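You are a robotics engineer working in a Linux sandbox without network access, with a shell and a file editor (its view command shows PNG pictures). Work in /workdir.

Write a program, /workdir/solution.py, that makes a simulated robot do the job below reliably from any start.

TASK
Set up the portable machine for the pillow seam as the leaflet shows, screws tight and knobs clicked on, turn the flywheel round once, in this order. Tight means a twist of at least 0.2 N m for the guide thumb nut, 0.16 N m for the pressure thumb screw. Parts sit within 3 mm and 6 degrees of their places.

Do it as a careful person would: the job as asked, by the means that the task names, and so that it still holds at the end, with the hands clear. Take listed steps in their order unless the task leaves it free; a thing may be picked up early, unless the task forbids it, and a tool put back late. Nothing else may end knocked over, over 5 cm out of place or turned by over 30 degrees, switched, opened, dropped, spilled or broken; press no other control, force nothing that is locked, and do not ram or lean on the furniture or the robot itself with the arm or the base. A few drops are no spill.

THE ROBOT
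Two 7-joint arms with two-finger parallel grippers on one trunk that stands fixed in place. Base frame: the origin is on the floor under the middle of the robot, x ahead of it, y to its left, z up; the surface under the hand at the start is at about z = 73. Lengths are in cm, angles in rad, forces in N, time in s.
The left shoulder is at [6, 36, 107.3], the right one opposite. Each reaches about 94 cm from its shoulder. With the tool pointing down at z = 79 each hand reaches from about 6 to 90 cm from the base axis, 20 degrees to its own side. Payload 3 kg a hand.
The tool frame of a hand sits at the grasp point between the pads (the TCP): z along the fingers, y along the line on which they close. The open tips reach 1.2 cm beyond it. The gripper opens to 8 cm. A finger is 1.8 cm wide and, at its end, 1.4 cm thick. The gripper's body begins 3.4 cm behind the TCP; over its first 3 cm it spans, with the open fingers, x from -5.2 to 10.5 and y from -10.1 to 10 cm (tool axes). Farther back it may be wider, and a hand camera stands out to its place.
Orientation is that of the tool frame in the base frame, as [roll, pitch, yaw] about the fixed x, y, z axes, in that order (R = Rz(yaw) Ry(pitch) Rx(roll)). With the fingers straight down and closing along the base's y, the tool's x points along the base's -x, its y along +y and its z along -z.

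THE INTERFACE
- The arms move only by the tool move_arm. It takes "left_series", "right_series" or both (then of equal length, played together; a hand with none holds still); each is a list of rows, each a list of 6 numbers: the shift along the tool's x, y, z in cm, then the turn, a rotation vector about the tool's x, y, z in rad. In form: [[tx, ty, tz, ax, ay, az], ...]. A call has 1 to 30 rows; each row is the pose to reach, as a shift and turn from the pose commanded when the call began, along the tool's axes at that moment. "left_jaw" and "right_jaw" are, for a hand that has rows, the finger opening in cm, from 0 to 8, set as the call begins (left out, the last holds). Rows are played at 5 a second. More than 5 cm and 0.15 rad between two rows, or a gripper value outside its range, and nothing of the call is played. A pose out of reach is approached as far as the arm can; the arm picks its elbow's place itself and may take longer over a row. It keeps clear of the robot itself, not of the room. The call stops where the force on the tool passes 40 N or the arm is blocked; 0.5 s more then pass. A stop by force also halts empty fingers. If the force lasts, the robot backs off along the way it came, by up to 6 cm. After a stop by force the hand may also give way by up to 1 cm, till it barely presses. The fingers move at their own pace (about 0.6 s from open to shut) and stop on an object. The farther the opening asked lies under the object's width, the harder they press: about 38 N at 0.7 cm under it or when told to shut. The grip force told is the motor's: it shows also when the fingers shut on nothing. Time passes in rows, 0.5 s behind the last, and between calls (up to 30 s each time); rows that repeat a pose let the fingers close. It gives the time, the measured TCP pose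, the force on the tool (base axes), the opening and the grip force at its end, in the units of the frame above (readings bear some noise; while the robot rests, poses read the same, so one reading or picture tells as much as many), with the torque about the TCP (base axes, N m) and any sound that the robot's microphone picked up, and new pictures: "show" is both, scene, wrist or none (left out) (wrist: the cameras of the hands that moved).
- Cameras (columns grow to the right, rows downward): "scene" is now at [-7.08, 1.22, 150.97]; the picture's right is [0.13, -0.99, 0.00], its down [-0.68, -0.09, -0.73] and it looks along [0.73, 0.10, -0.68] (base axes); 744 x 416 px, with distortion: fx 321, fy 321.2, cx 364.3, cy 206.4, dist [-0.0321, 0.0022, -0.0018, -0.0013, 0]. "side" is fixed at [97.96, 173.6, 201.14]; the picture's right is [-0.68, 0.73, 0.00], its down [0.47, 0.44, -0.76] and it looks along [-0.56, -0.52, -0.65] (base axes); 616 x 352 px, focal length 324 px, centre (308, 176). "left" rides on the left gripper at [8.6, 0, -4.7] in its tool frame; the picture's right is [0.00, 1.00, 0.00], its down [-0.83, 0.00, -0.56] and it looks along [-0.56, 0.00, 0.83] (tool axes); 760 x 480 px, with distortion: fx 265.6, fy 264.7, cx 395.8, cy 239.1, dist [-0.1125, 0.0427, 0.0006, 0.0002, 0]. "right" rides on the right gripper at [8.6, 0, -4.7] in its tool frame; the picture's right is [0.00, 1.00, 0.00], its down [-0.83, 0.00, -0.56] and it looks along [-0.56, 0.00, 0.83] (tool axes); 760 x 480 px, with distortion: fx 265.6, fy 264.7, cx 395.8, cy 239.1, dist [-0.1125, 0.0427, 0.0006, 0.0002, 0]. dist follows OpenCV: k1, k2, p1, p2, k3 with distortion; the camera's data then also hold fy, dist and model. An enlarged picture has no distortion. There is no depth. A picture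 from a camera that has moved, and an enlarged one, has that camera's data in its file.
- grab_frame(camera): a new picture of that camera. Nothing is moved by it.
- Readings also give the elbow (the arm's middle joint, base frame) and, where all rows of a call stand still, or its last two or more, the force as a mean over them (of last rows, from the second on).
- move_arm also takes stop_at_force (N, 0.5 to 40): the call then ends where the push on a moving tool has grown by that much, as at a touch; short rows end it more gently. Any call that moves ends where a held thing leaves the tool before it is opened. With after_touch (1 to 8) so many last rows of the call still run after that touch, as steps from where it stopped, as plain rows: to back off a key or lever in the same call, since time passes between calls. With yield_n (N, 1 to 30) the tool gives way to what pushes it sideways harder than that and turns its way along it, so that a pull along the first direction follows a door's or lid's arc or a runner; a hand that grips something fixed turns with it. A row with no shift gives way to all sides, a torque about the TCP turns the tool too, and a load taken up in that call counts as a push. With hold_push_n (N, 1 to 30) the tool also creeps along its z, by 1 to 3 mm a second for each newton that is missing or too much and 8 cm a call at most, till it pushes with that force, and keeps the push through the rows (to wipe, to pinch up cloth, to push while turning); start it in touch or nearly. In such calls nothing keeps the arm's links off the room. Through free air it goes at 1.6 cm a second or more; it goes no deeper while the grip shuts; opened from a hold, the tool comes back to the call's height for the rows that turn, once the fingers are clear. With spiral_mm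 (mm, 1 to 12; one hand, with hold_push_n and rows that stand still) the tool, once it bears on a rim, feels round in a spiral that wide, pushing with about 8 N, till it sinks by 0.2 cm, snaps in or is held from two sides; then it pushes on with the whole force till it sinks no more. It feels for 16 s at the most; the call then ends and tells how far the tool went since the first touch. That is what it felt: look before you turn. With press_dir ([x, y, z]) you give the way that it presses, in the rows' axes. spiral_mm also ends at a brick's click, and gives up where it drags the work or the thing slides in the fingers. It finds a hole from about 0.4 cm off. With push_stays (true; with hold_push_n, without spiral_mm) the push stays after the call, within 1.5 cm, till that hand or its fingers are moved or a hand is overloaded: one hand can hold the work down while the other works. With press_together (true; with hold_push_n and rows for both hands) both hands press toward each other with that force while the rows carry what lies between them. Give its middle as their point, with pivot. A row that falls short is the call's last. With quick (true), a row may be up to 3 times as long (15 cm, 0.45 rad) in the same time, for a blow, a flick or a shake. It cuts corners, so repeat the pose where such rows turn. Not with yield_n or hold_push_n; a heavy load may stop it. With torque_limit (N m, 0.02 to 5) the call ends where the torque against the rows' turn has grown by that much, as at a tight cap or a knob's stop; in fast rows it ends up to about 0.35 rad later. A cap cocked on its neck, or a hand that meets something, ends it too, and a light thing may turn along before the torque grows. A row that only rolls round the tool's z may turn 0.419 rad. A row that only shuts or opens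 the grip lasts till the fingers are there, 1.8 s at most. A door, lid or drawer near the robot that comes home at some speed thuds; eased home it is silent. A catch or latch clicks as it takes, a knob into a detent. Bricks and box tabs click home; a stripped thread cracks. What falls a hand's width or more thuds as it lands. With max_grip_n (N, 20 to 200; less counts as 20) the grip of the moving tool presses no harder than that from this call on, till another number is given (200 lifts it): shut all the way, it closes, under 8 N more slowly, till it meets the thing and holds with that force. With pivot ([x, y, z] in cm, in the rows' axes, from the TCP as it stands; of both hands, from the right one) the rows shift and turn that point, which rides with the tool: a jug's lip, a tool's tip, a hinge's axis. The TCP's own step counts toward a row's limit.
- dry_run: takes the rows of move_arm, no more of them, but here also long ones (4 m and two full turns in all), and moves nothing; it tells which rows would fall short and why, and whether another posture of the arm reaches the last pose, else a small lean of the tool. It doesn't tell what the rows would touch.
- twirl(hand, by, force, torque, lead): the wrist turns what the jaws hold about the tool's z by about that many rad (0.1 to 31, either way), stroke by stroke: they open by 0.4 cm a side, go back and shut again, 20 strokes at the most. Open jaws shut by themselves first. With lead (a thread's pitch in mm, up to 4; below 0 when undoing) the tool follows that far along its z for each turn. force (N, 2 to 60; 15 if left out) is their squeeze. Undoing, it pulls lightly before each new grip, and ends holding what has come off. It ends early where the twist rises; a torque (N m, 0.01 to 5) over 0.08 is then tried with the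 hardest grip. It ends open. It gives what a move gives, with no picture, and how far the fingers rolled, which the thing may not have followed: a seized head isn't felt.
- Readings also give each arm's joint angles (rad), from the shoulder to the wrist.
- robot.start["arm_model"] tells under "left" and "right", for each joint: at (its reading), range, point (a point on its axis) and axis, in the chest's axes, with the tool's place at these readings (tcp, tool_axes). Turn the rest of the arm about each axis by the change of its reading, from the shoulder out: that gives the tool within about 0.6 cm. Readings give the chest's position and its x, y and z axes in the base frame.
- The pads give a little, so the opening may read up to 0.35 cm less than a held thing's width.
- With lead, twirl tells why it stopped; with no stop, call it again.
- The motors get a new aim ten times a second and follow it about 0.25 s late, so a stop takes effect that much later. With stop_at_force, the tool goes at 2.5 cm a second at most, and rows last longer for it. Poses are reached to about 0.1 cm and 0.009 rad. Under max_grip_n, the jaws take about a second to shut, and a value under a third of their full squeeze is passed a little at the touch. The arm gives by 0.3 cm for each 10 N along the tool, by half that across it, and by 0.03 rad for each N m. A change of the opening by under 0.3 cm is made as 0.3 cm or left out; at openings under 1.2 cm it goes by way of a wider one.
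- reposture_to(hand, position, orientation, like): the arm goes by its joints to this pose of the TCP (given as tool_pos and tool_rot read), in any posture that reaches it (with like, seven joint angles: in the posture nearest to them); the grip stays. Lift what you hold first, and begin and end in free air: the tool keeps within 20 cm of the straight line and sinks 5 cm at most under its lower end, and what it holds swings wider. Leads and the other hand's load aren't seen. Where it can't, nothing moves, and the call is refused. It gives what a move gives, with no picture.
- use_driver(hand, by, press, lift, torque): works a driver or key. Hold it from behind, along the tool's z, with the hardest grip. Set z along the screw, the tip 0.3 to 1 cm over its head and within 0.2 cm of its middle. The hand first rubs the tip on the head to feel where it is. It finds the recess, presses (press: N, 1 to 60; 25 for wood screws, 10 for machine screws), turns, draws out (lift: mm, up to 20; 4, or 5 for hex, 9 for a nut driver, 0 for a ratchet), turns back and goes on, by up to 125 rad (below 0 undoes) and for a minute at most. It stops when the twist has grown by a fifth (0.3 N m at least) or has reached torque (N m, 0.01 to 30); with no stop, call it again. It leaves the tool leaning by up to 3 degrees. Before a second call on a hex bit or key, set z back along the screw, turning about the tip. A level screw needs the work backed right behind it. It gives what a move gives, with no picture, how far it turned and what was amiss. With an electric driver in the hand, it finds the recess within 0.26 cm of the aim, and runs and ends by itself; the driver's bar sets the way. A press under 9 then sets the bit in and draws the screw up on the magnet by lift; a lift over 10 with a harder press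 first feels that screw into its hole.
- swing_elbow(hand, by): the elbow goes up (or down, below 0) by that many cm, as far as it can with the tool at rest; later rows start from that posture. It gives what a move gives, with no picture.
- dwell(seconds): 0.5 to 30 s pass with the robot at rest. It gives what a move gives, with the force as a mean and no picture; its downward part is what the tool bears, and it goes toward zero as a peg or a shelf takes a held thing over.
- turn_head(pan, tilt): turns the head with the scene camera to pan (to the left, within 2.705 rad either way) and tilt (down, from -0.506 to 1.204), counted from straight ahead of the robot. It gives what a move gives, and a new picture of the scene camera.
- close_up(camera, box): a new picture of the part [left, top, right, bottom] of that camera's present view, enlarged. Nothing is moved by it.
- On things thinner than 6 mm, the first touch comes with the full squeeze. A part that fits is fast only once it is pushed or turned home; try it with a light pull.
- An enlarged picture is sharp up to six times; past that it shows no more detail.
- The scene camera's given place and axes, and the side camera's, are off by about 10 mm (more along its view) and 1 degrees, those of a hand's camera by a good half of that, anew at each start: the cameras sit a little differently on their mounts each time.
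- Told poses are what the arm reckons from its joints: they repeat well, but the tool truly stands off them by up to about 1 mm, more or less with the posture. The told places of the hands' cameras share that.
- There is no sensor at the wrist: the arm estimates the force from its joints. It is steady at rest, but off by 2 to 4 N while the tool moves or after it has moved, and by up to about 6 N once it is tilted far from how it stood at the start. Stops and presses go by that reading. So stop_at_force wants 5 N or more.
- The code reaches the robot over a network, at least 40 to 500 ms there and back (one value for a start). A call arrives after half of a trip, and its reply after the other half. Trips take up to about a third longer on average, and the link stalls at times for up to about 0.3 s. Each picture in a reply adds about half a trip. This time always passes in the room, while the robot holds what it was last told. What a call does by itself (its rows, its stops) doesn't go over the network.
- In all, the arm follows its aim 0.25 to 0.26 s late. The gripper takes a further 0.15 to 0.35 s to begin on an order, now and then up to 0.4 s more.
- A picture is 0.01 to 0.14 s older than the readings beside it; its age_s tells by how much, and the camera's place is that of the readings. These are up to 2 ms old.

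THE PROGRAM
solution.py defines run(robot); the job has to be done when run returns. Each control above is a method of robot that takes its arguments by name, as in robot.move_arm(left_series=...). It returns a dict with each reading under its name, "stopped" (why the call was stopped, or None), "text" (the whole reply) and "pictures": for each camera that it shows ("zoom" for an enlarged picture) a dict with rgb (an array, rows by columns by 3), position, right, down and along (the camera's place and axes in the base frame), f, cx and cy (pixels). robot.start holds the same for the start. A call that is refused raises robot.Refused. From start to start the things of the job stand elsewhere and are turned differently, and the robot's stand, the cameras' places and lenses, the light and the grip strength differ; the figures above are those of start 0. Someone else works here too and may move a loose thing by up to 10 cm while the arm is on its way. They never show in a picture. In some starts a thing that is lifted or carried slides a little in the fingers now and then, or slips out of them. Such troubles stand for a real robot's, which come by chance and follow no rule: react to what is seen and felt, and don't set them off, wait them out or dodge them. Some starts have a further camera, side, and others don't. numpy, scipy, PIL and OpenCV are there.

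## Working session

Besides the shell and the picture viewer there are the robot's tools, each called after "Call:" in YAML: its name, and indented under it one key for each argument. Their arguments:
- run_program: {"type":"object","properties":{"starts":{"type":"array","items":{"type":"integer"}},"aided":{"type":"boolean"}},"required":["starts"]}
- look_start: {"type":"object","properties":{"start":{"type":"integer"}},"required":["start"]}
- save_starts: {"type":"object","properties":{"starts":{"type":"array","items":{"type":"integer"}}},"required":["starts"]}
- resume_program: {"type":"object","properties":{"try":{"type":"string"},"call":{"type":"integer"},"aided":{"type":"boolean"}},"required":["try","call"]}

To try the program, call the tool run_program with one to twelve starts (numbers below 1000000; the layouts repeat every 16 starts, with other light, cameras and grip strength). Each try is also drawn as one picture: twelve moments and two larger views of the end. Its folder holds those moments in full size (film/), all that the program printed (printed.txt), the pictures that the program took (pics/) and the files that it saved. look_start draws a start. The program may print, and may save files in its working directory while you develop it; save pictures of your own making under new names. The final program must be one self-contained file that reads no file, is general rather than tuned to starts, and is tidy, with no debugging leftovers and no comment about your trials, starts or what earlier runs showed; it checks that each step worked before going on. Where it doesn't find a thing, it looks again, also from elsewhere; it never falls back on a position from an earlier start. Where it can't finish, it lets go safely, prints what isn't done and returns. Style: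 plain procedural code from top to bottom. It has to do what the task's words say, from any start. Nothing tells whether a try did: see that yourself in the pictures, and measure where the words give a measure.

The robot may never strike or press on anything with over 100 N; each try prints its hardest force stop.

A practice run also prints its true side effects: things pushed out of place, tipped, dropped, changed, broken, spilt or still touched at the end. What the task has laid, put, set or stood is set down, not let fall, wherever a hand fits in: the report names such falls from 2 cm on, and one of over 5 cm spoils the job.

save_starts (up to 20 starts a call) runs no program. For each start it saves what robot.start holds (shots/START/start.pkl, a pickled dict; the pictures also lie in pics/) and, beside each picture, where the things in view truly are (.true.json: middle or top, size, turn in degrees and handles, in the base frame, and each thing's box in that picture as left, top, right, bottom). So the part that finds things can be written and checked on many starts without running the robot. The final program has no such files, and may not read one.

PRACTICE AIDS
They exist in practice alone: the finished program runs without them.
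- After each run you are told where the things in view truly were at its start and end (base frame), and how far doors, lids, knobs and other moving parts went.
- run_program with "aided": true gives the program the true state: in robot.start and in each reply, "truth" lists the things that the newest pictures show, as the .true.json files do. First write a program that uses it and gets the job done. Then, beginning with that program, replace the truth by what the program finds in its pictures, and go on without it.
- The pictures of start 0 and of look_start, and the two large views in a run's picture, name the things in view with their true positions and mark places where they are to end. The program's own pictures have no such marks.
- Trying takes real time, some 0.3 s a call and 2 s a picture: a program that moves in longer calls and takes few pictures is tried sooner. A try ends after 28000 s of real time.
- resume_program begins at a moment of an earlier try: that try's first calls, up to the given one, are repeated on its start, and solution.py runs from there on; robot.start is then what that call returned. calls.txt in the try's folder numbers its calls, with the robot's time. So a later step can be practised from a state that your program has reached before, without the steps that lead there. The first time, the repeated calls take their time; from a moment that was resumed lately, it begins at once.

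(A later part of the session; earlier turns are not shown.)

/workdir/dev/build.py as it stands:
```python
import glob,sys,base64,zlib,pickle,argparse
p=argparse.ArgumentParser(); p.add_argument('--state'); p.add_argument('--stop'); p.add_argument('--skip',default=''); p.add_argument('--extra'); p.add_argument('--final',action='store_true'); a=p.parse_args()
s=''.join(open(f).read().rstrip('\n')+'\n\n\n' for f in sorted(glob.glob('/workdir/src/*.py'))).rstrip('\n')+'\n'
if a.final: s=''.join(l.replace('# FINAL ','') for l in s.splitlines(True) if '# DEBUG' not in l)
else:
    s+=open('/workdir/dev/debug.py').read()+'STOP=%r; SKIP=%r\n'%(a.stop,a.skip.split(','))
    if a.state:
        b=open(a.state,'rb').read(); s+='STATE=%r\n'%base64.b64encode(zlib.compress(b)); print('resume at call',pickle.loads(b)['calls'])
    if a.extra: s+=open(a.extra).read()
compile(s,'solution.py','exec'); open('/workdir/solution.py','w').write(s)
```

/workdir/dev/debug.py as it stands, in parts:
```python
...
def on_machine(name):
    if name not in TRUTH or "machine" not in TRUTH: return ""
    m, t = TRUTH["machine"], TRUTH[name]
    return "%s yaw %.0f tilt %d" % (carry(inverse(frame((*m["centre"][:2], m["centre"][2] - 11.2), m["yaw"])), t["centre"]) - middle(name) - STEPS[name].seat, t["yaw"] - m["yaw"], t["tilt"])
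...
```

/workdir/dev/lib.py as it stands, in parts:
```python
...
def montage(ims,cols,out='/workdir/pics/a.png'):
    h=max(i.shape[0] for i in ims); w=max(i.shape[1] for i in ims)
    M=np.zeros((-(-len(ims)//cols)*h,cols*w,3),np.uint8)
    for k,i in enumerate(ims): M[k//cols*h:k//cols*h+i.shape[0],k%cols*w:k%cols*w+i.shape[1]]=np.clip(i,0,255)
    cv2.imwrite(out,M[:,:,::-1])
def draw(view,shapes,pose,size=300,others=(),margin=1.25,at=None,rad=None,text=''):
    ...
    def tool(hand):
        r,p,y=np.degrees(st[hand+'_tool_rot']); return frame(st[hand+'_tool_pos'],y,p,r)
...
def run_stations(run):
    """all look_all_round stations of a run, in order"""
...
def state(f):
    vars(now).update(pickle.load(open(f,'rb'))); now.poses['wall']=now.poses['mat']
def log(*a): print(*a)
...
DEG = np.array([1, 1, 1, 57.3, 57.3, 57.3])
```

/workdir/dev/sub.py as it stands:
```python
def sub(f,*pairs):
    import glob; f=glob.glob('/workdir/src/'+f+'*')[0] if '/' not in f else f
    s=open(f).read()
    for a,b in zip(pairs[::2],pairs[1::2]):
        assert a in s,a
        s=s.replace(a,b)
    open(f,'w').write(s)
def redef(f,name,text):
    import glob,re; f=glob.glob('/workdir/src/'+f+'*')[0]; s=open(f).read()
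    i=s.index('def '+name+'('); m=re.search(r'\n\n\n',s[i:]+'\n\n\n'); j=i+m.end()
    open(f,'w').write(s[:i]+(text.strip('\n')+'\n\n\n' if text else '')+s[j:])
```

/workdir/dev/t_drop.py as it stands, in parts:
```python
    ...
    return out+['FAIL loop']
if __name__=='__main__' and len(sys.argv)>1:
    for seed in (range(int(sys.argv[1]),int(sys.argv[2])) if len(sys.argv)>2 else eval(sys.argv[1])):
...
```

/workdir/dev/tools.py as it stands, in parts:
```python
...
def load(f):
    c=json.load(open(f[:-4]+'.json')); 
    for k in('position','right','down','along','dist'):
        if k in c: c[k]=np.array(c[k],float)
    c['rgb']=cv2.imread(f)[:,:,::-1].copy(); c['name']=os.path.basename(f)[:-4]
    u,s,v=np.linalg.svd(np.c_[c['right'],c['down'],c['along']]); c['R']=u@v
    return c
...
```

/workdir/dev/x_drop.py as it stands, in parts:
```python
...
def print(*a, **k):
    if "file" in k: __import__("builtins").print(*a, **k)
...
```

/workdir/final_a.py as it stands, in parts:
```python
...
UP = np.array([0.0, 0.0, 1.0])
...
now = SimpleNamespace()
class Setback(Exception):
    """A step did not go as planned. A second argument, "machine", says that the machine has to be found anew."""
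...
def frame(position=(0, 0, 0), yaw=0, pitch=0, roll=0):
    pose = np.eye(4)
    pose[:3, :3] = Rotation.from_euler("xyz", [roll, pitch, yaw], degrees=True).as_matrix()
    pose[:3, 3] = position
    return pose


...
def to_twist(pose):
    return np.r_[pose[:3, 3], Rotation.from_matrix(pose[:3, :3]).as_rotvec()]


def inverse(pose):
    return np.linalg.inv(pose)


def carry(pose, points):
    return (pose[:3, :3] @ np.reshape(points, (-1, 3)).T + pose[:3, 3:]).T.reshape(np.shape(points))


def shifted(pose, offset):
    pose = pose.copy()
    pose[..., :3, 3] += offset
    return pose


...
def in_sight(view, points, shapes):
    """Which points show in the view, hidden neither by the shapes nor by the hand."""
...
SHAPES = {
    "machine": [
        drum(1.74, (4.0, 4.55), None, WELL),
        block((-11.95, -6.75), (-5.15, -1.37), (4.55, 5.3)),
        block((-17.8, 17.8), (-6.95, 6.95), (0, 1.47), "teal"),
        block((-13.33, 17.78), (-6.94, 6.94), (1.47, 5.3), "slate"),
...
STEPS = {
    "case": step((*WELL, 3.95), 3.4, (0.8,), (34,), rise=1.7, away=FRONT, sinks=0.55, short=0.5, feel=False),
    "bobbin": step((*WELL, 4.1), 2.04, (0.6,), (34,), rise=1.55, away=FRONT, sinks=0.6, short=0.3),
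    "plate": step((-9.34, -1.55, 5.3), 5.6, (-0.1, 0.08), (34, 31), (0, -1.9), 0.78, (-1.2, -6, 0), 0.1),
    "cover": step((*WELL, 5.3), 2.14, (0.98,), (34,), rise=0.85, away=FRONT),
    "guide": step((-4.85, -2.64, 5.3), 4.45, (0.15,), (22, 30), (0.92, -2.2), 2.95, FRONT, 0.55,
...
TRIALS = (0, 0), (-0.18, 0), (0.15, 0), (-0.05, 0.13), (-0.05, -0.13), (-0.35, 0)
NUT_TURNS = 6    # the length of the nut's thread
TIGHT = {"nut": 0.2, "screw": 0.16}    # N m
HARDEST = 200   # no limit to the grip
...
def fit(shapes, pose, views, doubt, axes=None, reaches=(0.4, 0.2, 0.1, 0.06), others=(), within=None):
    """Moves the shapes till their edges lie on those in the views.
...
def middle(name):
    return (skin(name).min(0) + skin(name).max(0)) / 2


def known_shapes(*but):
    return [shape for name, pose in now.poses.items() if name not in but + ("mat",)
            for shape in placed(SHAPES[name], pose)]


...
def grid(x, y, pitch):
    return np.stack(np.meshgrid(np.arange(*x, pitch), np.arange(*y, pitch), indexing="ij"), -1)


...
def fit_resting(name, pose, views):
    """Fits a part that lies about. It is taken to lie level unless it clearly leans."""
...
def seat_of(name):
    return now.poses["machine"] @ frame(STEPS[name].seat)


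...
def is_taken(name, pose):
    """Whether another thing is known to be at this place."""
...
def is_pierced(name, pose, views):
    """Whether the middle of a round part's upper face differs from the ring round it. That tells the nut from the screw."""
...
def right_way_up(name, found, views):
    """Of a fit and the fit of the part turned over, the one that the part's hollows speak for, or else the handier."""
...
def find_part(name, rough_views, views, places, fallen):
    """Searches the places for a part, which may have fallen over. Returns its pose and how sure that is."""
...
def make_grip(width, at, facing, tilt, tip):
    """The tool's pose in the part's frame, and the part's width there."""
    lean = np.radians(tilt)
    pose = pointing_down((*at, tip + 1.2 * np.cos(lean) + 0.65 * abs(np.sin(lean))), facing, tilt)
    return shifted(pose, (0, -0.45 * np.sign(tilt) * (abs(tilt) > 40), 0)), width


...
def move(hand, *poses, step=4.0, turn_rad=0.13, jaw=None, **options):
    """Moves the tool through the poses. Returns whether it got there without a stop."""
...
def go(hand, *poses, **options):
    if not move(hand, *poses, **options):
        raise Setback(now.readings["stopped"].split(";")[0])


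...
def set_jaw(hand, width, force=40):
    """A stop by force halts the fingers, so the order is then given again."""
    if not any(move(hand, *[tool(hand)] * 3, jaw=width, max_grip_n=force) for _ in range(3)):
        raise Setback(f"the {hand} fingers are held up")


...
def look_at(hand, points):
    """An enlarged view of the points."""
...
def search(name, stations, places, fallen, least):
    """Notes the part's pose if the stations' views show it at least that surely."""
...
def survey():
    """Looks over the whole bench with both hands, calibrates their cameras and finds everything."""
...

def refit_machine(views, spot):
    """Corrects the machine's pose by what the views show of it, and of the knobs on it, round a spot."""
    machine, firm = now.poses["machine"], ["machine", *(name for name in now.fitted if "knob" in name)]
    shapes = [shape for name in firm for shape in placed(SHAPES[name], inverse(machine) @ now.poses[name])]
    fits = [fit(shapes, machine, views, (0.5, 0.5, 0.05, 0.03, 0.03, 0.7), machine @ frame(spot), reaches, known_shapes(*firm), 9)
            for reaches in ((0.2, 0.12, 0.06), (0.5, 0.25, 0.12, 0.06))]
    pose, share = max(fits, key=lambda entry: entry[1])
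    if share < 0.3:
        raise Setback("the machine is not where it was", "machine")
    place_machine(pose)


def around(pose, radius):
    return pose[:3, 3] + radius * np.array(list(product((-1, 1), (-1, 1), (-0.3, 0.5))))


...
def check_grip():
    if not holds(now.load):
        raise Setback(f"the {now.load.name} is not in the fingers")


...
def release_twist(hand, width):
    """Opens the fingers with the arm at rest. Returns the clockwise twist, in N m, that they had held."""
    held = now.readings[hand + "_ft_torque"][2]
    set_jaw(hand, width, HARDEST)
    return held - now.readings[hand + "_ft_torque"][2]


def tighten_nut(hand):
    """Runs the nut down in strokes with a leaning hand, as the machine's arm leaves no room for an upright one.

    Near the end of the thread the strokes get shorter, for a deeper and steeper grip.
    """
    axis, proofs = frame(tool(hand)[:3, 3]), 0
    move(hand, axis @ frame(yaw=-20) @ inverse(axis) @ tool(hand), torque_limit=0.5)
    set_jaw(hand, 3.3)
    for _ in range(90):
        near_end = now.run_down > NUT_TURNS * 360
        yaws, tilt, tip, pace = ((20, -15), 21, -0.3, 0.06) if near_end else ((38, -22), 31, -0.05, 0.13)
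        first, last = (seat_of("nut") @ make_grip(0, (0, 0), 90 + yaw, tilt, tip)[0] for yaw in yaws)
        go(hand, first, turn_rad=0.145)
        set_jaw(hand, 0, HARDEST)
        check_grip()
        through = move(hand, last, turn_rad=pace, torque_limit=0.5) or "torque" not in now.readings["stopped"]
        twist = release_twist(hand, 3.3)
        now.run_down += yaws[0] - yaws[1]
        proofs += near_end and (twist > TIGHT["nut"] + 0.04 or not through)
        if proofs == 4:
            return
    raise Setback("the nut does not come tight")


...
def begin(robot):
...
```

View /workdir/pics/a.png

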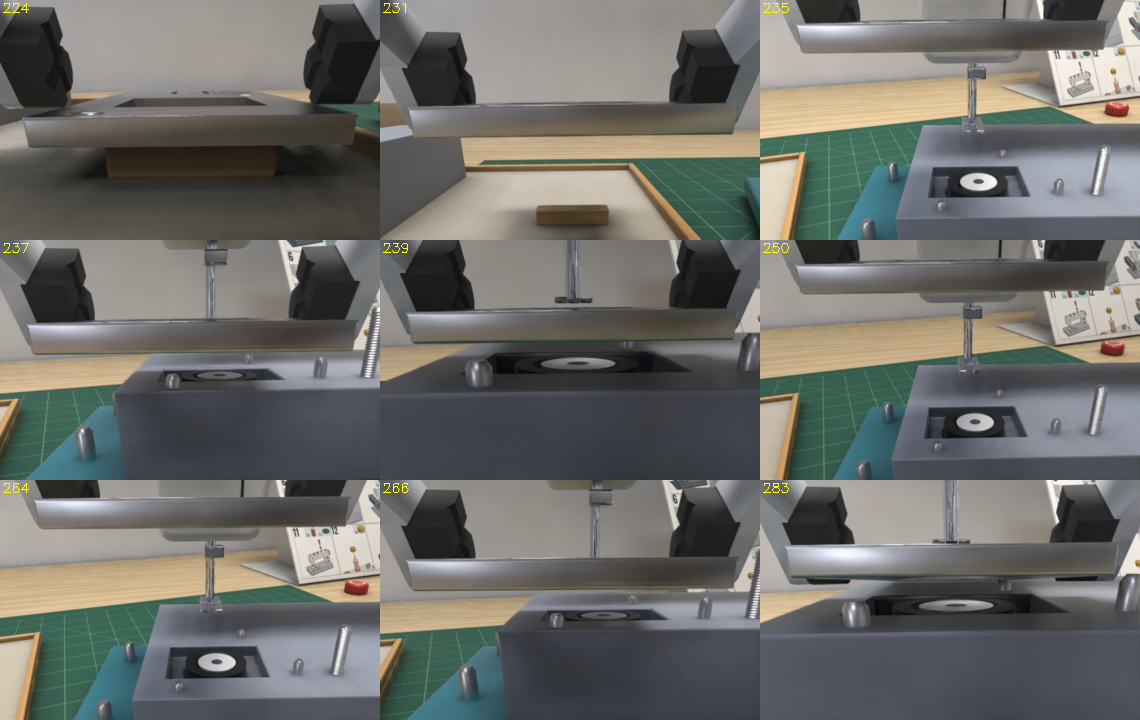

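```bash
cd /workdir && cat > /tmp/a.py <<'EOF'
import re,glob,numpy as np
for r in sorted(glob.glob('runs/04[14]*')):
    try: L=[l for l in open(r+'/log.txt') if '] stroke' in l]
    except: continue
    P=np.array([[float(x) for x in re.search(r'\[(\S+), (\S+), \S+\] (\S+) (?:True|False)',l).groups()] for l in L])
    if len(P): print(r[-3:],abs(P-P[0]).max(0).round(1),end='; ')
EOF
python3 /tmp/a.py; echo; awk '{c=substr($4,1,1); if(c!=p){printf "%s%s ", $1, c}; p=c}' runs/046_start175/calls.txt | tr ' ' '\n' | awk '$1+0>235 && $1+0<800' | tr '\n' ' '; echo; awk '$1>330 && $1<720{printf "%.1f ", $2-t} {t=$2}' runs/046_start175/calls.txt
```

```text
144 [0.1 0.2 2. ]; 145 [0.3 0.  0. ]; 148 [0.1 0.7 3. ]; 151 [0.1 0.1 0. ]; 152 [0.3 0.2 0. ]; 153 [0.  0.1 0. ]; 154 [0.2 0.1 1. ]; 155 [0.4 0.1 1. ]; 157 [0.4 0.4 2. ]; 158 [0.3 0.1 1. ]; 159 [0.1 0.2 2. ]; 164 [0.2 0.4 3. ]; 165 [0.5 0.2 1. ]; 167 [0.8 0.2 1. ]; 168 [0.4 0.1 1. ]; 169 [0.1 0.1 1. ]; 170 [0.1 0.1 1. ]; 171 [0.3 0.2 0. ]; 172 [0.1 0.2 2. ]; 173 [0.5 0.2 2. ]; 
242c 243m 244c 245m 247r 248m 249c 250m 251c 252m 253c 254m 259c 260m 262c 263m 268r 270m 271c 272m 273c 274m 275c 276m 282c 283m 286c 287m 288c 289m 290c 291m 298c 299m 300c 301m 302r 304m 305c 306m 307c 308m 310r 311m 312d 313g 314c 318r 319m 320d 321g 322c 326r 327m 328c 329m 330c 331m 332c 333m 339c 340m 343c 344m 347r 348m 349d 350g 351c 355r 356m 357d 358g 359c 363r 365m 366c 367m 368c 369m 370c 371m 377c 378m 381c 382m 383c 384m 385c 386m 757r 759m 760d 761g 762c 766r 767m 768d 769g 770c 774r 775m 776d 777g 778c 782r 783m 784d 785g 786c 790r 791d 792g 793c 797r 798d 799g 
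3.0 0.2 1.9 1.3 1.3 2.3 2.2 1.9 0.2 4.6 1.3 1.5 0.2 1.9 2.5 3.1 4.2 2.1 1.2 0.2 0.3 0.3 0.3 0.4 1.5 1.7 1.2 0.2 0.3 0.3 0.4 0.3 9.0 3.3 2.4 0.2 4.1 0.2 3.0 0.2 1.8 1.4 1.3 2.1 2.1 1.9 0.2 3.3 1.3 1.5 0.2 1.9 0.2 4.6 0.2 1.9 1.3 1.3 1.3 2.8 2.7 1.7 2.9 2.5 2.2 2.7 2.9 2.7 2.1 2.8 2.3 2.7 2.1 2.7 2.6 2.5 2.1 2.7 2.3 2.5 2.2 2.7 2.3 2.7 2.1 2.8 2.3 2.7 2.1 2.7 2.4 2.7 1.9 2.7 2.3 2.8 2.1 2.7 2.5 2.8 2.1 2.7 1.9 2.7 2.1 2.7 2.1 2.8 2.1 2.7 2.1 2.7 2.1 2.7 2.1 2.8 2.1 2.7 2.1 2.7 2.3 2.7 2.5 2.7 2.2 2.7 2.7 2.7 2.1 2.7 3.0 2.7 2.1 2.7 2.6 2.7 2.1 2.7 2.1 2.7 2.1 2.7 2.0 2.7 2.1 2.7 2.1 2.9 2.1 2.8 2.7 2.7 2.1 2.7 2.4 2.7 2.1 2.7 2.8 2.7 2.3 2.7 2.6 2.7 2.1 2.7 2.8 2.7 2.1 2.7 2.5 2.7 2.2 2.9 2.3 2.7 2.1 2.7 2.6 2.7 2.1 2.7 2.6 2.7 2.1 2.9 2.5 2.7 2.2 2.7 2.3 2.7 2.1 2.7 2.6 2.7 2.1 2.7 2.4 2.7 2.1 2.7 2.5 2.7 2.2 2.7 2.1 2.8 2.1 2.7 2.1 2.3 2.1 3.4 2.5 2.1 2.1 3.3 2.6 2.1 2.1 3.3 2.1 2.1 2.2 3.3 2.5 2.1 2.1 3.3 2.8 2.1 2.1 3.3 2.6 2.1 1.9 3.1 3.0 2.1 2.1 3.5 2.5 2.2 2.1 3.7 2.5 2.1 2.2 3.7 2.5 2.1 2.1 4.1 3.0 2.1 1.9 3.7 3.0 2.1 2.1 3.3 2.5 2.2 2.3 3.7 2.5 2.1 2.1 3.8 1.9 2.1 2.1 3.7 1.9 2.1 2.0 4.1 2.1 2.1 2.1 3.7 2.1 2.1 2.2 4.9 2.3 2.1 2.1 3.7 2.8 2.1 2.1 3.7 2.6 2.1 1.9 4.1 2.5 2.2 2.1 3.3 2.1 2.1 2.1 3.3 2.0 2.1 2.1 4.1 1.9 2.1 2.1 4.2 2.1 2.1 1.9 4.1 2.1 2.1 2.1 4.2 2.1 2.1 1.9 4.1 2.6 2.1 2.1 3.3 2.5 2.1 2.2 3.3 2.1 2.1 2.1 3.7 2.2 2.1 2.1 4.5 1.9 2.1 2.1 3.8 1.9 2.1 2.1 3.3 2.1 2.1 2.2 4.5 2.1 2.1 1.9 3.7 2.1 2.1 2.2 4.5 2.1 2.1 2.1 3.3 2.5 2.2 1.9 4.1 2.5 2.1 2.2 3.3 2.9 2.1 2.1 2.2 1.9 1.7 2.1 2.3 2.1 1.7 2.1 4.2 1.9 2.2 2.1 
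```

Call:
save_starts:
  starts: [175,177]

```text
shots/175: start.pkl, pics/000_scene.true.json, pics/000_right.true.json, pics/000_left.true.json, pics/000_side.true.json
shots/177: start.pkl, pics/000_scene.true.json, pics/000_right.true.json, pics/000_left.true.json, pics/000_side.true.json
```

```bash
cd /workdir && python3 - <<'EOF'
exec(open('dev/sub.py').read())
sub('60','''def refit_machine(views, spot):
    """Corrects the machine's pose by what the views show of it, and of the knobs on it, round a spot."""
    machine, firm = now.poses["machine"], ["machine", *(name for name in now.fitted if "knob" in name)]
''','''def refit_machine(views, spot, *parts):
    """Corrects the machine's pose by what the views show round a spot: of it, of its knobs and of these parts on it."""
    machine, firm = now.poses["machine"], ["machine", *parts, *(name for name in now.fitted if "knob" in name)]
''')
redef('60','tighten_nut','''def refit_at_nut(hand):
    """Looks past the open fingers where the machine is by now, as the strokes on the nut make it creep."""
    now.poses["nut"] = shifted(seat_of("nut"), -STEPS["nut"].runs * min(now.run_down / NUT_THREAD, 1) * UP)
    view = look_at(hand, around(seat_of("nut"), 3.2))
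    view.load = []
    refit_machine([view], STEPS["nut"].seat, "nut", "plate")


def tighten_nut(hand):
    """Runs the nut down in strokes with a leaning hand, as the machine's arm leaves no room for an upright one.

    Near the end of the thread the strokes get shorter, for a deeper and steeper grip. The nut counts as tight once
    four of them have met enough twist. If the fingers slip short of the twist first asked for, a smaller margin will do.
    """
    axis, proofs = frame(tool(hand)[:3, 3]), 0
    move(hand, axis @ frame(yaw=-20) @ inverse(axis) @ tool(hand), torque_limit=0.5)
    set_jaw(hand, 3.3)
    for count in range(90):
        beyond = max(now.run_down - NUT_THREAD, 0)
        yaws, tilt, tip, pace = ((20, -15), 21, -0.3, 0.06) if beyond else ((38, -22), 31, -0.05, 0.13)
        first, last = (make_grip(0, (0, 0), 90 + yaw, tilt, tip)[0] for yaw in yaws)
        if beyond or count % 5 == 4:
            refit_at_nut(hand)
        go(hand, seat_of("nut") @ first, turn_rad=0.145)
        set_jaw(hand, 0, HARDEST)
        check_grip()
        force = now.readings[hand + "_gripper_force"]  # DEBUG
        move(hand, seat_of("nut") @ last, turn_rad=pace, torque_limit=max(0.5 - beyond / 4000, TIGHT["nut"] + 0.1))
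        stopped = "torque" in (now.readings["stopped"] or "")
        twist = release_twist(hand, 3.3)
        log("stroke %.2f" % twist, now.readings[hand + "_ft_force"], on_machine("nut"), force, TRUTH and TRUTH["machine"]["centre"], TRUTH and TRUTH["machine"]["yaw"], not stopped)  # DEBUG
        now.run_down += yaws[0] - yaws[1]
        proofs += beyond > 0 and (stopped or twist > TIGHT["nut"] + 0.04)
        if proofs == 4:
            return
    raise Setback("the nut does not come tight")
''')
sub('24',"NUT_TURNS = 6    # the length of the nut's thread","NUT_THREAD = 6 * 360    # how far the nut turns on its way down")
EOF
cat > dev/rebuild.py <<'EOF'
# rebuilds the state after the survey of a run of the final build: rebuild.py run start
exec(open('/workdir/dev/lib.py').read())
R,s='runs/'+sys.argv[1],sys.argv[1].split('start')[1]
begin(SimpleNamespace(start=pickle.load(open('shots/%s/start.pkl'%s,'rb'))))
S=run_stations(R); look_over_bench=lambda h:S[:5] if h=='left' else S[5:10]
survey(); del now.robot; pickle.dump(vars(now),open(R+'/state_machine.pkl','wb')); print(len(S),[(i,v[0].hand[0],os.path.basename(v[0].file)[:4]) for i,v in enumerate(S)][10:32])
EOF
(python3 dev/rebuild.py 046_start175 > /tmp/o1 2>&1 & python3 dev/rebuild.py 046_start177 > /tmp/o2 2>&1; wait); for f in /tmp/o1 /tmp/o2; do sed 's/found //' $f | tr '\n' ';'; echo; done
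```

```text
centre left 0.04 [ 0.009  0.039 -0.021];centre right -0.04 [-0.071 -0.037 -0.032];table 73.04253582413637 [array([-0.627,  0.115,  0.163,  0.013, -0.014, -0.009]), array([-0.674, -0.201, -1.283, -0.007, -0.01 , -0.007])];machine 0.79 ;mat 0.87 ;wide tray 0.72 ;narrow tray 0.69 ;basket 0.69 ;extension 0.90 ;spool 0.86 ;cap 0.75 ;width knob 0.84 ;tension knob 0.90 ;felt 0.69 ;spare bobbin 0.87 ;case 0.83 ;cover 0.87 ;plate 0.89 ;guide 0.78 ;bobbin 0.92 ;pin 0.80 ;nut 0.84 ;screw 0.73 ;felt 0.69 ;104 [(10, 'l', '354_'), (11, 'l', '362_'), (12, 'l', '393_'), (13, 'l', '401_'), (14, 'l', '822_'), (15, 'l', '830_'), (16, 'l', '838_'), (17, 'l', '847_'), (18, 'l', '854_'), (19, 'l', '861_'), (20, 'l', '868_'), (21, 'l', '875_'), (22, 'l', '882_'), (23, 'r', '890_'), (24, 'r', '897_'), (25, 'r', '904_'), (26, 'r', '911_'), (27, 'r', '919_'), (28, 'r', '927_'), (29, 'r', '935_'), (30, 'r', '943_'), (31, 'r', '952_')];
centre left 0.03 [-0.015  0.028 -0.008];centre right -0.05 [-0.019 -0.046 -0.028];table 73.00791749992112 [array([-0.207,  0.287,  0.36 , -0.01 ,  0.01 , -0.001]), array([-0.024, -0.169,  0.408,  0.   , -0.007,  0.013])];machine 0.76 ;mat 0.86 ;wide tray 0.76 ;narrow tray 0.75 ;basket 0.66 ;extension 0.86 ;spool 0.89 ;cap 0.75 ;width knob 0.87 ;tension knob 0.88 ;felt 0.79 ;spare bobbin 0.89 ;case 0.82 ;cover 0.89 ;plate 0.82 ;guide 0.83 ;bobbin 0.88 ;pin 0.77 ;nut 0.86 ;screw 0.79 ;86 [(10, 'l', '201_'), (11, 'l', '210_'), (12, 'l', '334_'), (13, 'l', '342_'), (14, 'l', '351_'), (15, 'l', '360_'), (16, 'l', '368_'), (17, 'l', '375_'), (18, 'l', '382_'), (19, 'l', '389_'), (20, 'l', '396_'), (21, 'r', '405_'), (22, 'r', '412_'), (23, 'r', '419_'), (24, 'r', '426_'), (25, 'r', '433_'), (26, 'l', '442_'), (27, 'l', '449_'), (28, 'l', '456_'), (29, 'l', '463_'),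 (30, 'l', '470_'), (31, 'r', '478_')];
```

```bash
cd /workdir && python3 dev/build.py --stop extension && cat > /tmp/c.py <<'EOF'
exec(open('/workdir/dev/lib.py').read())
def prep(s,mp,yaw,upto):
    R='runs/046_start%d'%s; state(R+'/state_machine.pkl'); S=run_stations(R)
    now.poses['machine']=frame((*mp,now.table),yaw)
    now.poses['machine']=fit(SHAPES['machine'],now.poses['machine'],sum([v[1:] for v in S[14:16]],[]),(.5,.5,.05,.01,.01,2))[0]
    for n in list(STEPS)[:list(STEPS).index(upto)]: now.poses[n]=seat_of(n); now.fitted.append(n)
    now.handled.add(upto); del now.poses[upto]; return S
if __name__=='__main__':
  ims=[]
  for s,mp,yaw,n,i in ((175,(70.8,14),-88,'nut',14),(177,(61.4,-.1),-99,'plate',12)):
    S=prep(s,mp,yaw,n); x,y=seat_of(n)[:2,3]
    for k in (2,4):
        st=S[i:i+k]; whole,tiles=[v[0] for v in st],sum([v[1:] for v in st],[])
        P,sure=find_part(n,whole,tiles,grid((x-18,x+18),(y-18,y+18),.3),True)
        print(s,k,'%.2f'%sure,to_twist(inverse(seat_of(n))@P)*DEG if P is not None else None)
        for h in (.3,-STEPS[n].runs):
            g=shifted(seat_of(n),h*UP); near=[v for v in tiles if in_sight(v,carry(g,[middle(n)]),[])[0]]
            f=fit_resting(n,g,near); r=right_way_up(n,f,near)
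            print('   seat',h,len(near),'%.2f'%f[1],to_twist(inverse(seat_of(n))@f[0])*DEG,'up',r[0][2,2].round(1),is_pierced(n,f[0],near),is_taken(n,f[0]),is_taken(n,r[0]))
    ims+=[draw(v,SHAPES[n],f[0],260,known_shapes(n),1.6 if n=='nut' else 1.1) for v in near[:4]]
  montage(ims,4)
EOF
nohup python3 /tmp/c.py > /tmp/o3 2>&1 &
```

```text
(no output)
```

Call:
run_program:
  starts: [175,177,167,148,172,154]
  aided: true

```text
start 175: the program ran to its end; ended at 1247 s after 618 calls; force stops 0; side effects: none; picture: runs/048_start175/film.png
truly, at the start (base frame, cm): portable machine middle [63.2, 7.5, 84.2], turned 0.0 degrees; bobbin case middle [51.8, 38.0, 74.4], turned -90.0 degrees; wound bobbin middle [60.5, 30.9, 73.6], turned -72.0 degrees; throat plate middle [61.3, 38.5, 74.7], turned -90.0 degrees; bobbin cover middle [51.8, 49.7, 74.5], turned -90.0 degrees; half-inch edge guide middle [72.6, 39.0, 74.3], turned -90.0 degrees; bed extension middle [69.2, 49.0, 75.6], turned -90.0 degrees; spool felt middle [66.8, -18.5, 74.7], turned -90.0 degrees; top spool middle [60.9, -26.0, 75.9], turned -168.0 degrees; spare bobbin middle [49.3, -27.0, 74.3], turned 169.0 degrees; guide thumb nut middle [57.5, 48.5, 74.4], turned -90.0 degrees; pressure thumb screw middle [72.0, -23.4, 74.5], turned 42.0 degrees; tension knob middle [58.6, -8.1, 73.8], turned 74.0 degrees; width knob middle [80.4, -16.2, 73.8], turned -101.0 degrees; spool holder pin middle [74.0, -26.5, 74.5], turned 74.0 degrees; spool cap middle [51.7, -20.1, 74.3], turned 81.0 degrees
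truly, at the end (base frame, cm): portable machine middle [69.2, 14.6, 84.2], turned -87.0 degrees; bobbin case middle [65.5, 23.9, 77.5], turned -73.0 degrees; wound bobbin middle [65.6, 23.9, 77.6], turned -87.0 degrees; throat plate middle [67.3, 24.0, 78.4], turned -87.0 degrees; bobbin cover middle [65.6, 24.0, 79.0], turned -87.0 degrees; half-inch edge guide middle [66.3, 19.5, 78.8], turned -86.0 degrees; bed extension middle [69.2, 49.0, 75.6], turned -90.0 degrees; spool felt middle [66.8, -18.5, 74.7], turned -90.0 degrees; top spool middle [60.9, -26.0, 75.9], turned -168.0 degrees; spare bobbin middle [49.3, -27.0, 74.3], turned 169.0 degrees; guide thumb nut middle [64.2, 17.7, 79.9], turned -60.0 degrees; pressure thumb screw middle [72.0, -23.4, 74.5], turned 42.0 degrees; tension knob middle [58.6, -8.1, 73.8], turned 74.0 degrees; width knob middle [80.4, -16.2, 73.8], turned -101.0 degrees; spool holder pin middle [74.0, -26.5, 74.5], turned 74.0 degrees; spool cap middle [51.7, -20.1, 74.3], turned 81.0 degrees
case: the case is not where it was

start 177: the program ran to its end; ended at 1556 s after 747 calls; force stops 0; side effects: none; picture: runs/048_start177/film.png
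truly, at the start (base frame, cm): portable machine middle [70.9, -2.7, 84.2], turned 179.0 degrees; bobbin case middle [56.8, 23.0, 74.4], turned -90.0 degrees; wound bobbin middle [74.7, 27.8, 74.3], turned 35.0 degrees; throat plate middle [66.3, 23.5, 74.7], turned -90.0 degrees; bobbin cover middle [56.8, 34.7, 74.5], turned -90.0 degrees; half-inch edge guide middle [87.8, 19.9, 73.6], turned -162.0 degrees; bed extension middle [74.2, 34.0, 75.6], turned -90.0 degrees; spool felt middle [71.8, -33.5, 74.7], turned -90.0 degrees; top spool middle [74.4, -39.8, 75.9], turned 3.0 degrees; spare bobbin middle [75.4, -47.4, 73.6], turned 73.0 degrees; guide thumb nut middle [63.6, 33.2, 74.4], turned 37.0 degrees; pressure thumb screw middle [87.5, -36.3, 73.8], turned -93.0 degrees; tension knob middle [69.4, -23.5, 73.8], turned -76.0 degrees; width knob middle [85.6, -24.8, 73.8], turned -168.0 degrees; spool holder pin middle [68.5, -43.7, 74.7], turned -135.0 degrees; spool cap middle [57.3, -36.0, 74.3], turned -82.0 degrees
truly, at the end (base frame, cm): portable machine middle [62.6, -0.5, 84.2], turned -105.0 degrees; bobbin case middle [61.9, 9.4, 77.5], turned -150.0 degrees; wound bobbin middle [61.9, 9.5, 77.6], turned -47.0 degrees; throat plate middle [63.5, 9.0, 78.4], turned -105.0 degrees; bobbin cover middle [61.9, 9.5, 79.0], turned -105.0 degrees; half-inch edge guide middle [61.3, 5.1, 78.8], turned -103.0 degrees; bed extension middle [74.2, 34.1, 75.6], turned -90.0 degrees; spool felt middle [71.8, -33.5, 74.7], turned -90.0 degrees; top spool middle [74.4, -39.8, 75.9], turned 3.0 degrees; spare bobbin middle [75.4, -47.4, 73.6], turned 73.0 degrees; guide thumb nut middle [58.7, 3.9, 79.9], turned -19.0 degrees; pressure thumb screw middle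 [87.5, -36.3, 73.8], turned -93.0 degrees; tension knob middle [69.4, -23.5, 73.8], turned -76.0 degrees; width knob middle [85.6, -24.8, 73.8], turned -168.0 degrees; spool holder pin middle [68.5, -43.7, 74.7], turned -135.0 degrees; spool cap middle [57.3, -36.0, 74.3], turned -82.0 degrees
plate: the machine is not where it was
plate: there is no room to set the plate down
plate: there is no room to set the plate down

start 167: the program ran to its end; ended at 1129 s after 570 calls; force stops 0; side effects: none; picture: runs/048_start167/film.png
truly, at the start (base frame, cm): portable machine middle [59.5, 9.0, 84.2], turned -167.0 degrees; bobbin case middle [46.8, 38.0, 74.4], turned -90.0 degrees; wound bobbin middle [46.8, 44.0, 74.3], turned -90.0 degrees; throat plate middle [56.3, 38.5, 74.7], turned -90.0 degrees; bobbin cover middle [46.8, 49.7, 74.5], turned -90.0 degrees; half-inch edge guide middle [67.6, 39.0, 74.3], turned -90.0 degrees; bed extension middle [64.2, 49.0, 75.6], turned -90.0 degrees; spool felt middle [61.8, -18.5, 74.7], turned -90.0 degrees; top spool middle [59.2, -26.6, 75.9], turned 89.0 degrees; spare bobbin middle [58.5, -33.1, 73.6], turned -94.0 degrees; guide thumb nut middle [53.2, 45.3, 74.4], turned -54.0 degrees; pressure thumb screw middle [76.2, -26.8, 73.8], turned -140.0 degrees; tension knob middle [58.0, -8.0, 73.8], turned 0.0 degrees; width knob middle [71.1, -20.5, 74.5], turned 149.0 degrees; spool holder pin middle [63.7, -26.3, 74.5], turned 144.0 degrees; spool cap middle [47.8, -19.7, 74.3], turned -62.0 degrees
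truly, at the end (base frame, cm): portable machine middle [71.0, 12.7, 84.2], turned -88.0 degrees; bobbin case middle [67.4, 22.1, 77.5], turned -133.0 degrees; throat plate middle [69.2, 22.1, 78.4], turned -88.0 degrees; bobbin cover middle [67.5, 22.2, 79.0], turned -88.0 degrees; half-inch edge guide middle [68.2, 17.7, 78.8], turned -87.0 degrees; bed extension middle [64.2, 49.0, 75.6], turned -90.0 degrees; spool felt middle [61.8, -18.5, 74.7], turned -90.0 degrees; top spool middle [59.2, -26.6, 75.9], turned 89.0 degrees; spare bobbin middle [58.5, -33.1, 73.6], turned -94.0 degrees; guide thumb nut middle [66.0, 15.9, 79.9], turned -66.0 degrees; pressure thumb screw middle [76.2, -26.8, 73.8], turned -140.0 degrees; tension knob middle [58.0, -8.0, 73.8], turned 0.0 degrees; width knob middle [71.1, -20.5, 74.5], turned 149.0 degrees; spool holder pin middle [63.7, -26.3, 74.5], turned 144.0 degrees; spool cap middle [47.8, -19.7, 74.3], turned -62.0 degrees; flywheel middle [73.6, -6.4, 89.8], turned to -0.0 degrees (shut 0.0, open 360.0)
truly, parts that move: flywheel turns from 0 (shut) to 360 (open) degrees: -0 at the start, -0 to -0 on the way, -0 at the end

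start 148: the program ran to its end; ended at 1181 s after 640 calls; force stops 0; side effects: none; picture: runs/048_start148/film.png
truly, at the start (base frame, cm): portable machine middle [65.2, 13.9, 84.2], turned 44.0 degrees; bobbin case middle [51.8, 38.0, 74.4], turned -90.0 degrees; wound bobbin middle [52.8, 43.2, 74.3], turned 88.0 degrees; throat plate middle [61.3, 38.5, 74.7], turned -90.0 degrees; bobbin cover middle [51.8, 49.7, 74.5], turned -90.0 degrees; half-inch edge guide middle [72.6, 39.0, 74.3], turned -90.0 degrees; bed extension middle [69.2, 49.0, 75.6], turned -90.0 degrees; spool felt middle [66.8, -18.5, 74.7], turned -90.0 degrees; top spool middle [59.6, -24.2, 75.9], turned 138.0 degrees; spare bobbin middle [49.1, -27.1, 74.3], turned -165.0 degrees; guide thumb nut middle [57.2, 46.9, 74.4], turned 113.0 degrees; pressure thumb screw middle [80.9, -8.6, 73.8], turned -27.0 degrees; tension knob middle [53.2, -21.8, 74.5], turned -146.0 degrees; width knob middle [81.4, -26.3, 73.8], turned -113.0 degrees; spool holder pin middle [66.6, -22.9, 74.5], turned 117.0 degrees; spool cap middle [59.1, -16.4, 74.3], turned 105.0 degrees
truly, at the end (base frame, cm): portable machine middle [67.0, 15.2, 84.2], turned -97.0 degrees; throat plate middle [66.6, 24.8, 78.4], turned -97.0 degrees; bobbin cover middle [64.9, 25.0, 79.0], turned -97.0 degrees; half-inch edge guide middle [64.9, 20.6, 78.8], turned -95.0 degrees; bed extension middle [69.4, 49.4, 75.6], turned -91.0 degrees; spool felt middle [66.8, -18.5, 74.7], turned -90.0 degrees; top spool middle [59.6, -24.2, 75.9], turned 138.0 degrees; spare bobbin middle [49.1, -27.1, 74.3], turned -165.0 degrees; guide thumb nut middle [62.5, 19.0, 79.9], turned 87.0 degrees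; pressure thumb screw middle [64.2, -39.1, 73.8], turned -28.0 degrees; tension knob middle [53.2, -21.8, 74.5], turned -146.0 degrees; width knob middle [81.4, -26.3, 73.8], turned -113.0 degrees; spool holder pin middle [66.6, -22.9, 74.5], turned 117.0 degrees; spool cap middle [59.1, -16.4, 74.3], turned 105.0 degrees; flywheel middle [66.7, -4.1, 89.8], turned to -0.0 degrees (shut 0.0, open 360.0); portable needle bar middle [69.8, 24.3, 89.1], slid to -0.01 (shut -3.0, open 0.2)
truly, parts that move: flywheel turns from 0 (shut) to 360 (open) degrees: -0 at the start, -0 to -0 on the way, -0 at the end; portable needle bar slides from -30 (shut) to 2 (open) mm: -0.1 at the start, -0.1 to -0.1 on the way, -0.1 at the end
nut: stopped in row 6 (left hand): the held thing left the tool
nut: stopped in row 6 (left hand): the held thing left the tool

start 172: the program ran to its end; ended at 1307 s after 675 calls; force stops 0; side effects: none; picture: runs/048_start172/film.png
truly, at the start (base frame, cm): portable machine middle [64.7, 17.9, 84.2], turned 147.0 degrees; bobbin case middle [51.3, 43.1, 74.4], turned -89.0 degrees; wound bobbin middle [62.5, 49.2, 74.3], turned 32.0 degrees; throat plate middle [60.8, 43.8, 74.7], turned -89.0 degrees; bobbin cover middle [51.0, 54.8, 74.5], turned -89.0 degrees; half-inch edge guide middle [72.1, 44.5, 74.3], turned -89.0 degrees; bed extension middle [68.4, 54.5, 75.6], turned -89.0 degrees; spool felt middle [66.8, -13.5, 74.7], turned -90.0 degrees; top spool middle [57.6, -19.0, 75.9], turned 28.0 degrees; spare bobbin middle [69.2, -22.4, 74.3], turned -7.0 degrees; guide thumb nut middle [56.8, 53.7, 74.4], turned -89.0 degrees; pressure thumb screw middle [74.2, -21.5, 74.5], turned -90.0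 degrees; tension knob middle [52.0, -16.6, 74.5], turned 139.0 degrees; width knob middle [79.8, -5.9, 73.8], turned 112.0 degrees; spool holder pin middle [62.9, -19.0, 74.5], turned 3.0 degrees; spool cap middle [47.1, -4.3, 73.6], turned -118.0 degrees
truly, at the end (base frame, cm): portable machine middle [67.4, 20.1, 84.2], turned -91.0 degrees; throat plate middle [66.0, 29.6, 78.4], turned -91.0 degrees; bobbin cover middle [64.3, 29.7, 79.0], turned -91.0 degrees; half-inch edge guide middle [64.8, 25.3, 78.8], turned -87.0 degrees; bed extension middle [68.4, 54.4, 75.6], turned -89.0 degrees; spool felt middle [66.8, -13.5, 74.7], turned -90.0 degrees; top spool middle [57.6, -19.0, 75.9], turned 28.0 degrees; spare bobbin middle [69.2, -22.4, 74.3], turned -7.0 degrees; guide thumb nut middle [62.6, 23.5, 79.9], turned -118.0 degrees; pressure thumb screw middle [74.2, -21.5, 74.5], turned -90.0 degrees; tension knob middle [52.0, -16.6, 74.5], turned 139.0 degrees; spool holder pin middle [62.9, -19.0, 74.5], turned 3.0 degrees; spool cap middle [47.1, -4.3, 73.6], turned -118.0 degrees; flywheel middle [69.1, 0.9, 89.8], turned to -0.0 degrees (shut 0.0, open 360.0); portable needle bar middle [69.3, 29.5, 89.1], slid to -0.01 (shut -3.0, open 0.2); bed parts tray middle [62.4, 48.8, 73.7], turned -89.0 degrees
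truly, parts that move: flywheel turns from 0 (shut) to 360 (open) degrees: -0 at the start, -0 to -0 on the way, -0 at the end; portable needle bar slides from -30 (shut) to 2 (open) mm: -0.1 at the start, -0.1 to -0.1 on the way, -0.1 at the end
guide: the guide is not where it was
nut: stopped in row 5 (left hand): the force on the tool changed by as much as was asked

start 154: the program ran to its end; ended at 1108 s after 595 calls; force stops 0; side effects: none; picture: runs/048_start154/film.png
truly, at the start (base frame, cm): portable machine middle [59.0, 1.4, 84.2], turned -8.0 degrees; bobbin case middle [46.8, 28.0, 74.4], turned -90.0 degrees; wound bobbin middle [50.1, 34.5, 74.3], turned -108.0 degrees; throat plate middle [56.3, 28.5, 74.7], turned -90.0 degrees; bobbin cover middle [46.8, 39.7, 74.5], turned -90.0 degrees; half-inch edge guide middle [81.6, 20.0, 73.6], turned -67.0 degrees; bed extension middle [64.2, 39.0, 75.6], turned -90.0 degrees; spool felt middle [63.3, -29.2, 74.7], turned -91.0 degrees; top spool middle [53.1, -38.6, 75.9], turned 126.0 degrees; spare bobbin middle [48.2, -37.0, 74.3], turned -91.0 degrees; guide thumb nut middle [52.5, 38.5, 74.4], turned -90.0 degrees; pressure thumb screw middle [76.6, -37.9, 73.8], turned 163.0 degrees; tension knob middle [47.9, -21.6, 73.8], turned -9.0 degrees; width knob middle [74.3, -20.3, 73.8], turned -58.0 degrees; spool holder pin middle [62.3, -38.6, 74.5], turned -82.0 degrees; spool cap middle [48.6, -16.0, 73.6], turned 37.0 degrees
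truly, at the end (base frame, cm): portable machine middle [62.9, 3.6, 84.2], turned -97.0 degrees; bobbin case middle [60.8, 13.4, 77.5], turned -143.0 degrees; throat plate middle [62.6, 13.2, 78.4], turned -97.0 degrees; bobbin cover middle [60.8, 13.5, 79.0], turned -97.0 degrees; half-inch edge guide middle [60.8, 9.1, 78.8], turned -94.0 degrees; bed extension middle [64.2, 39.0, 75.6], turned -90.0 degrees; spool felt middle [63.3, -29.2, 74.7], turned -91.0 degrees; top spool middle [53.1, -38.6, 75.9], turned 126.0 degrees; spare bobbin middle [48.2, -37.0, 74.3], turned -91.0 degrees; guide thumb nut middle [58.4, 7.5, 79.9], turned -37.0 degrees; pressure thumb screw middle [76.6, -37.9, 73.8], turned 163.0 degrees; tension knob middle [47.9, -21.6, 73.8], turned -9.0 degrees; width knob middle [74.3, -20.3, 73.8], turned -58.0 degrees; spool holder pin middle [62.3, -38.6, 74.5], turned -82.0 degrees; spool cap middle [48.6, -16.0, 73.6], turned 37.0 degrees; flywheel middle [62.3, -15.7, 89.8], turned to -0.0 degrees (shut 0.0, open 360.0)
truly, parts that move: flywheel turns from 0 (shut) to 360 (open) degrees: -0 at the start, -0 to -0 on the way, -0 at the end
cover: the cover is not where it was
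guide: stopped in row 5 (right hand): the held thing left the tool
```

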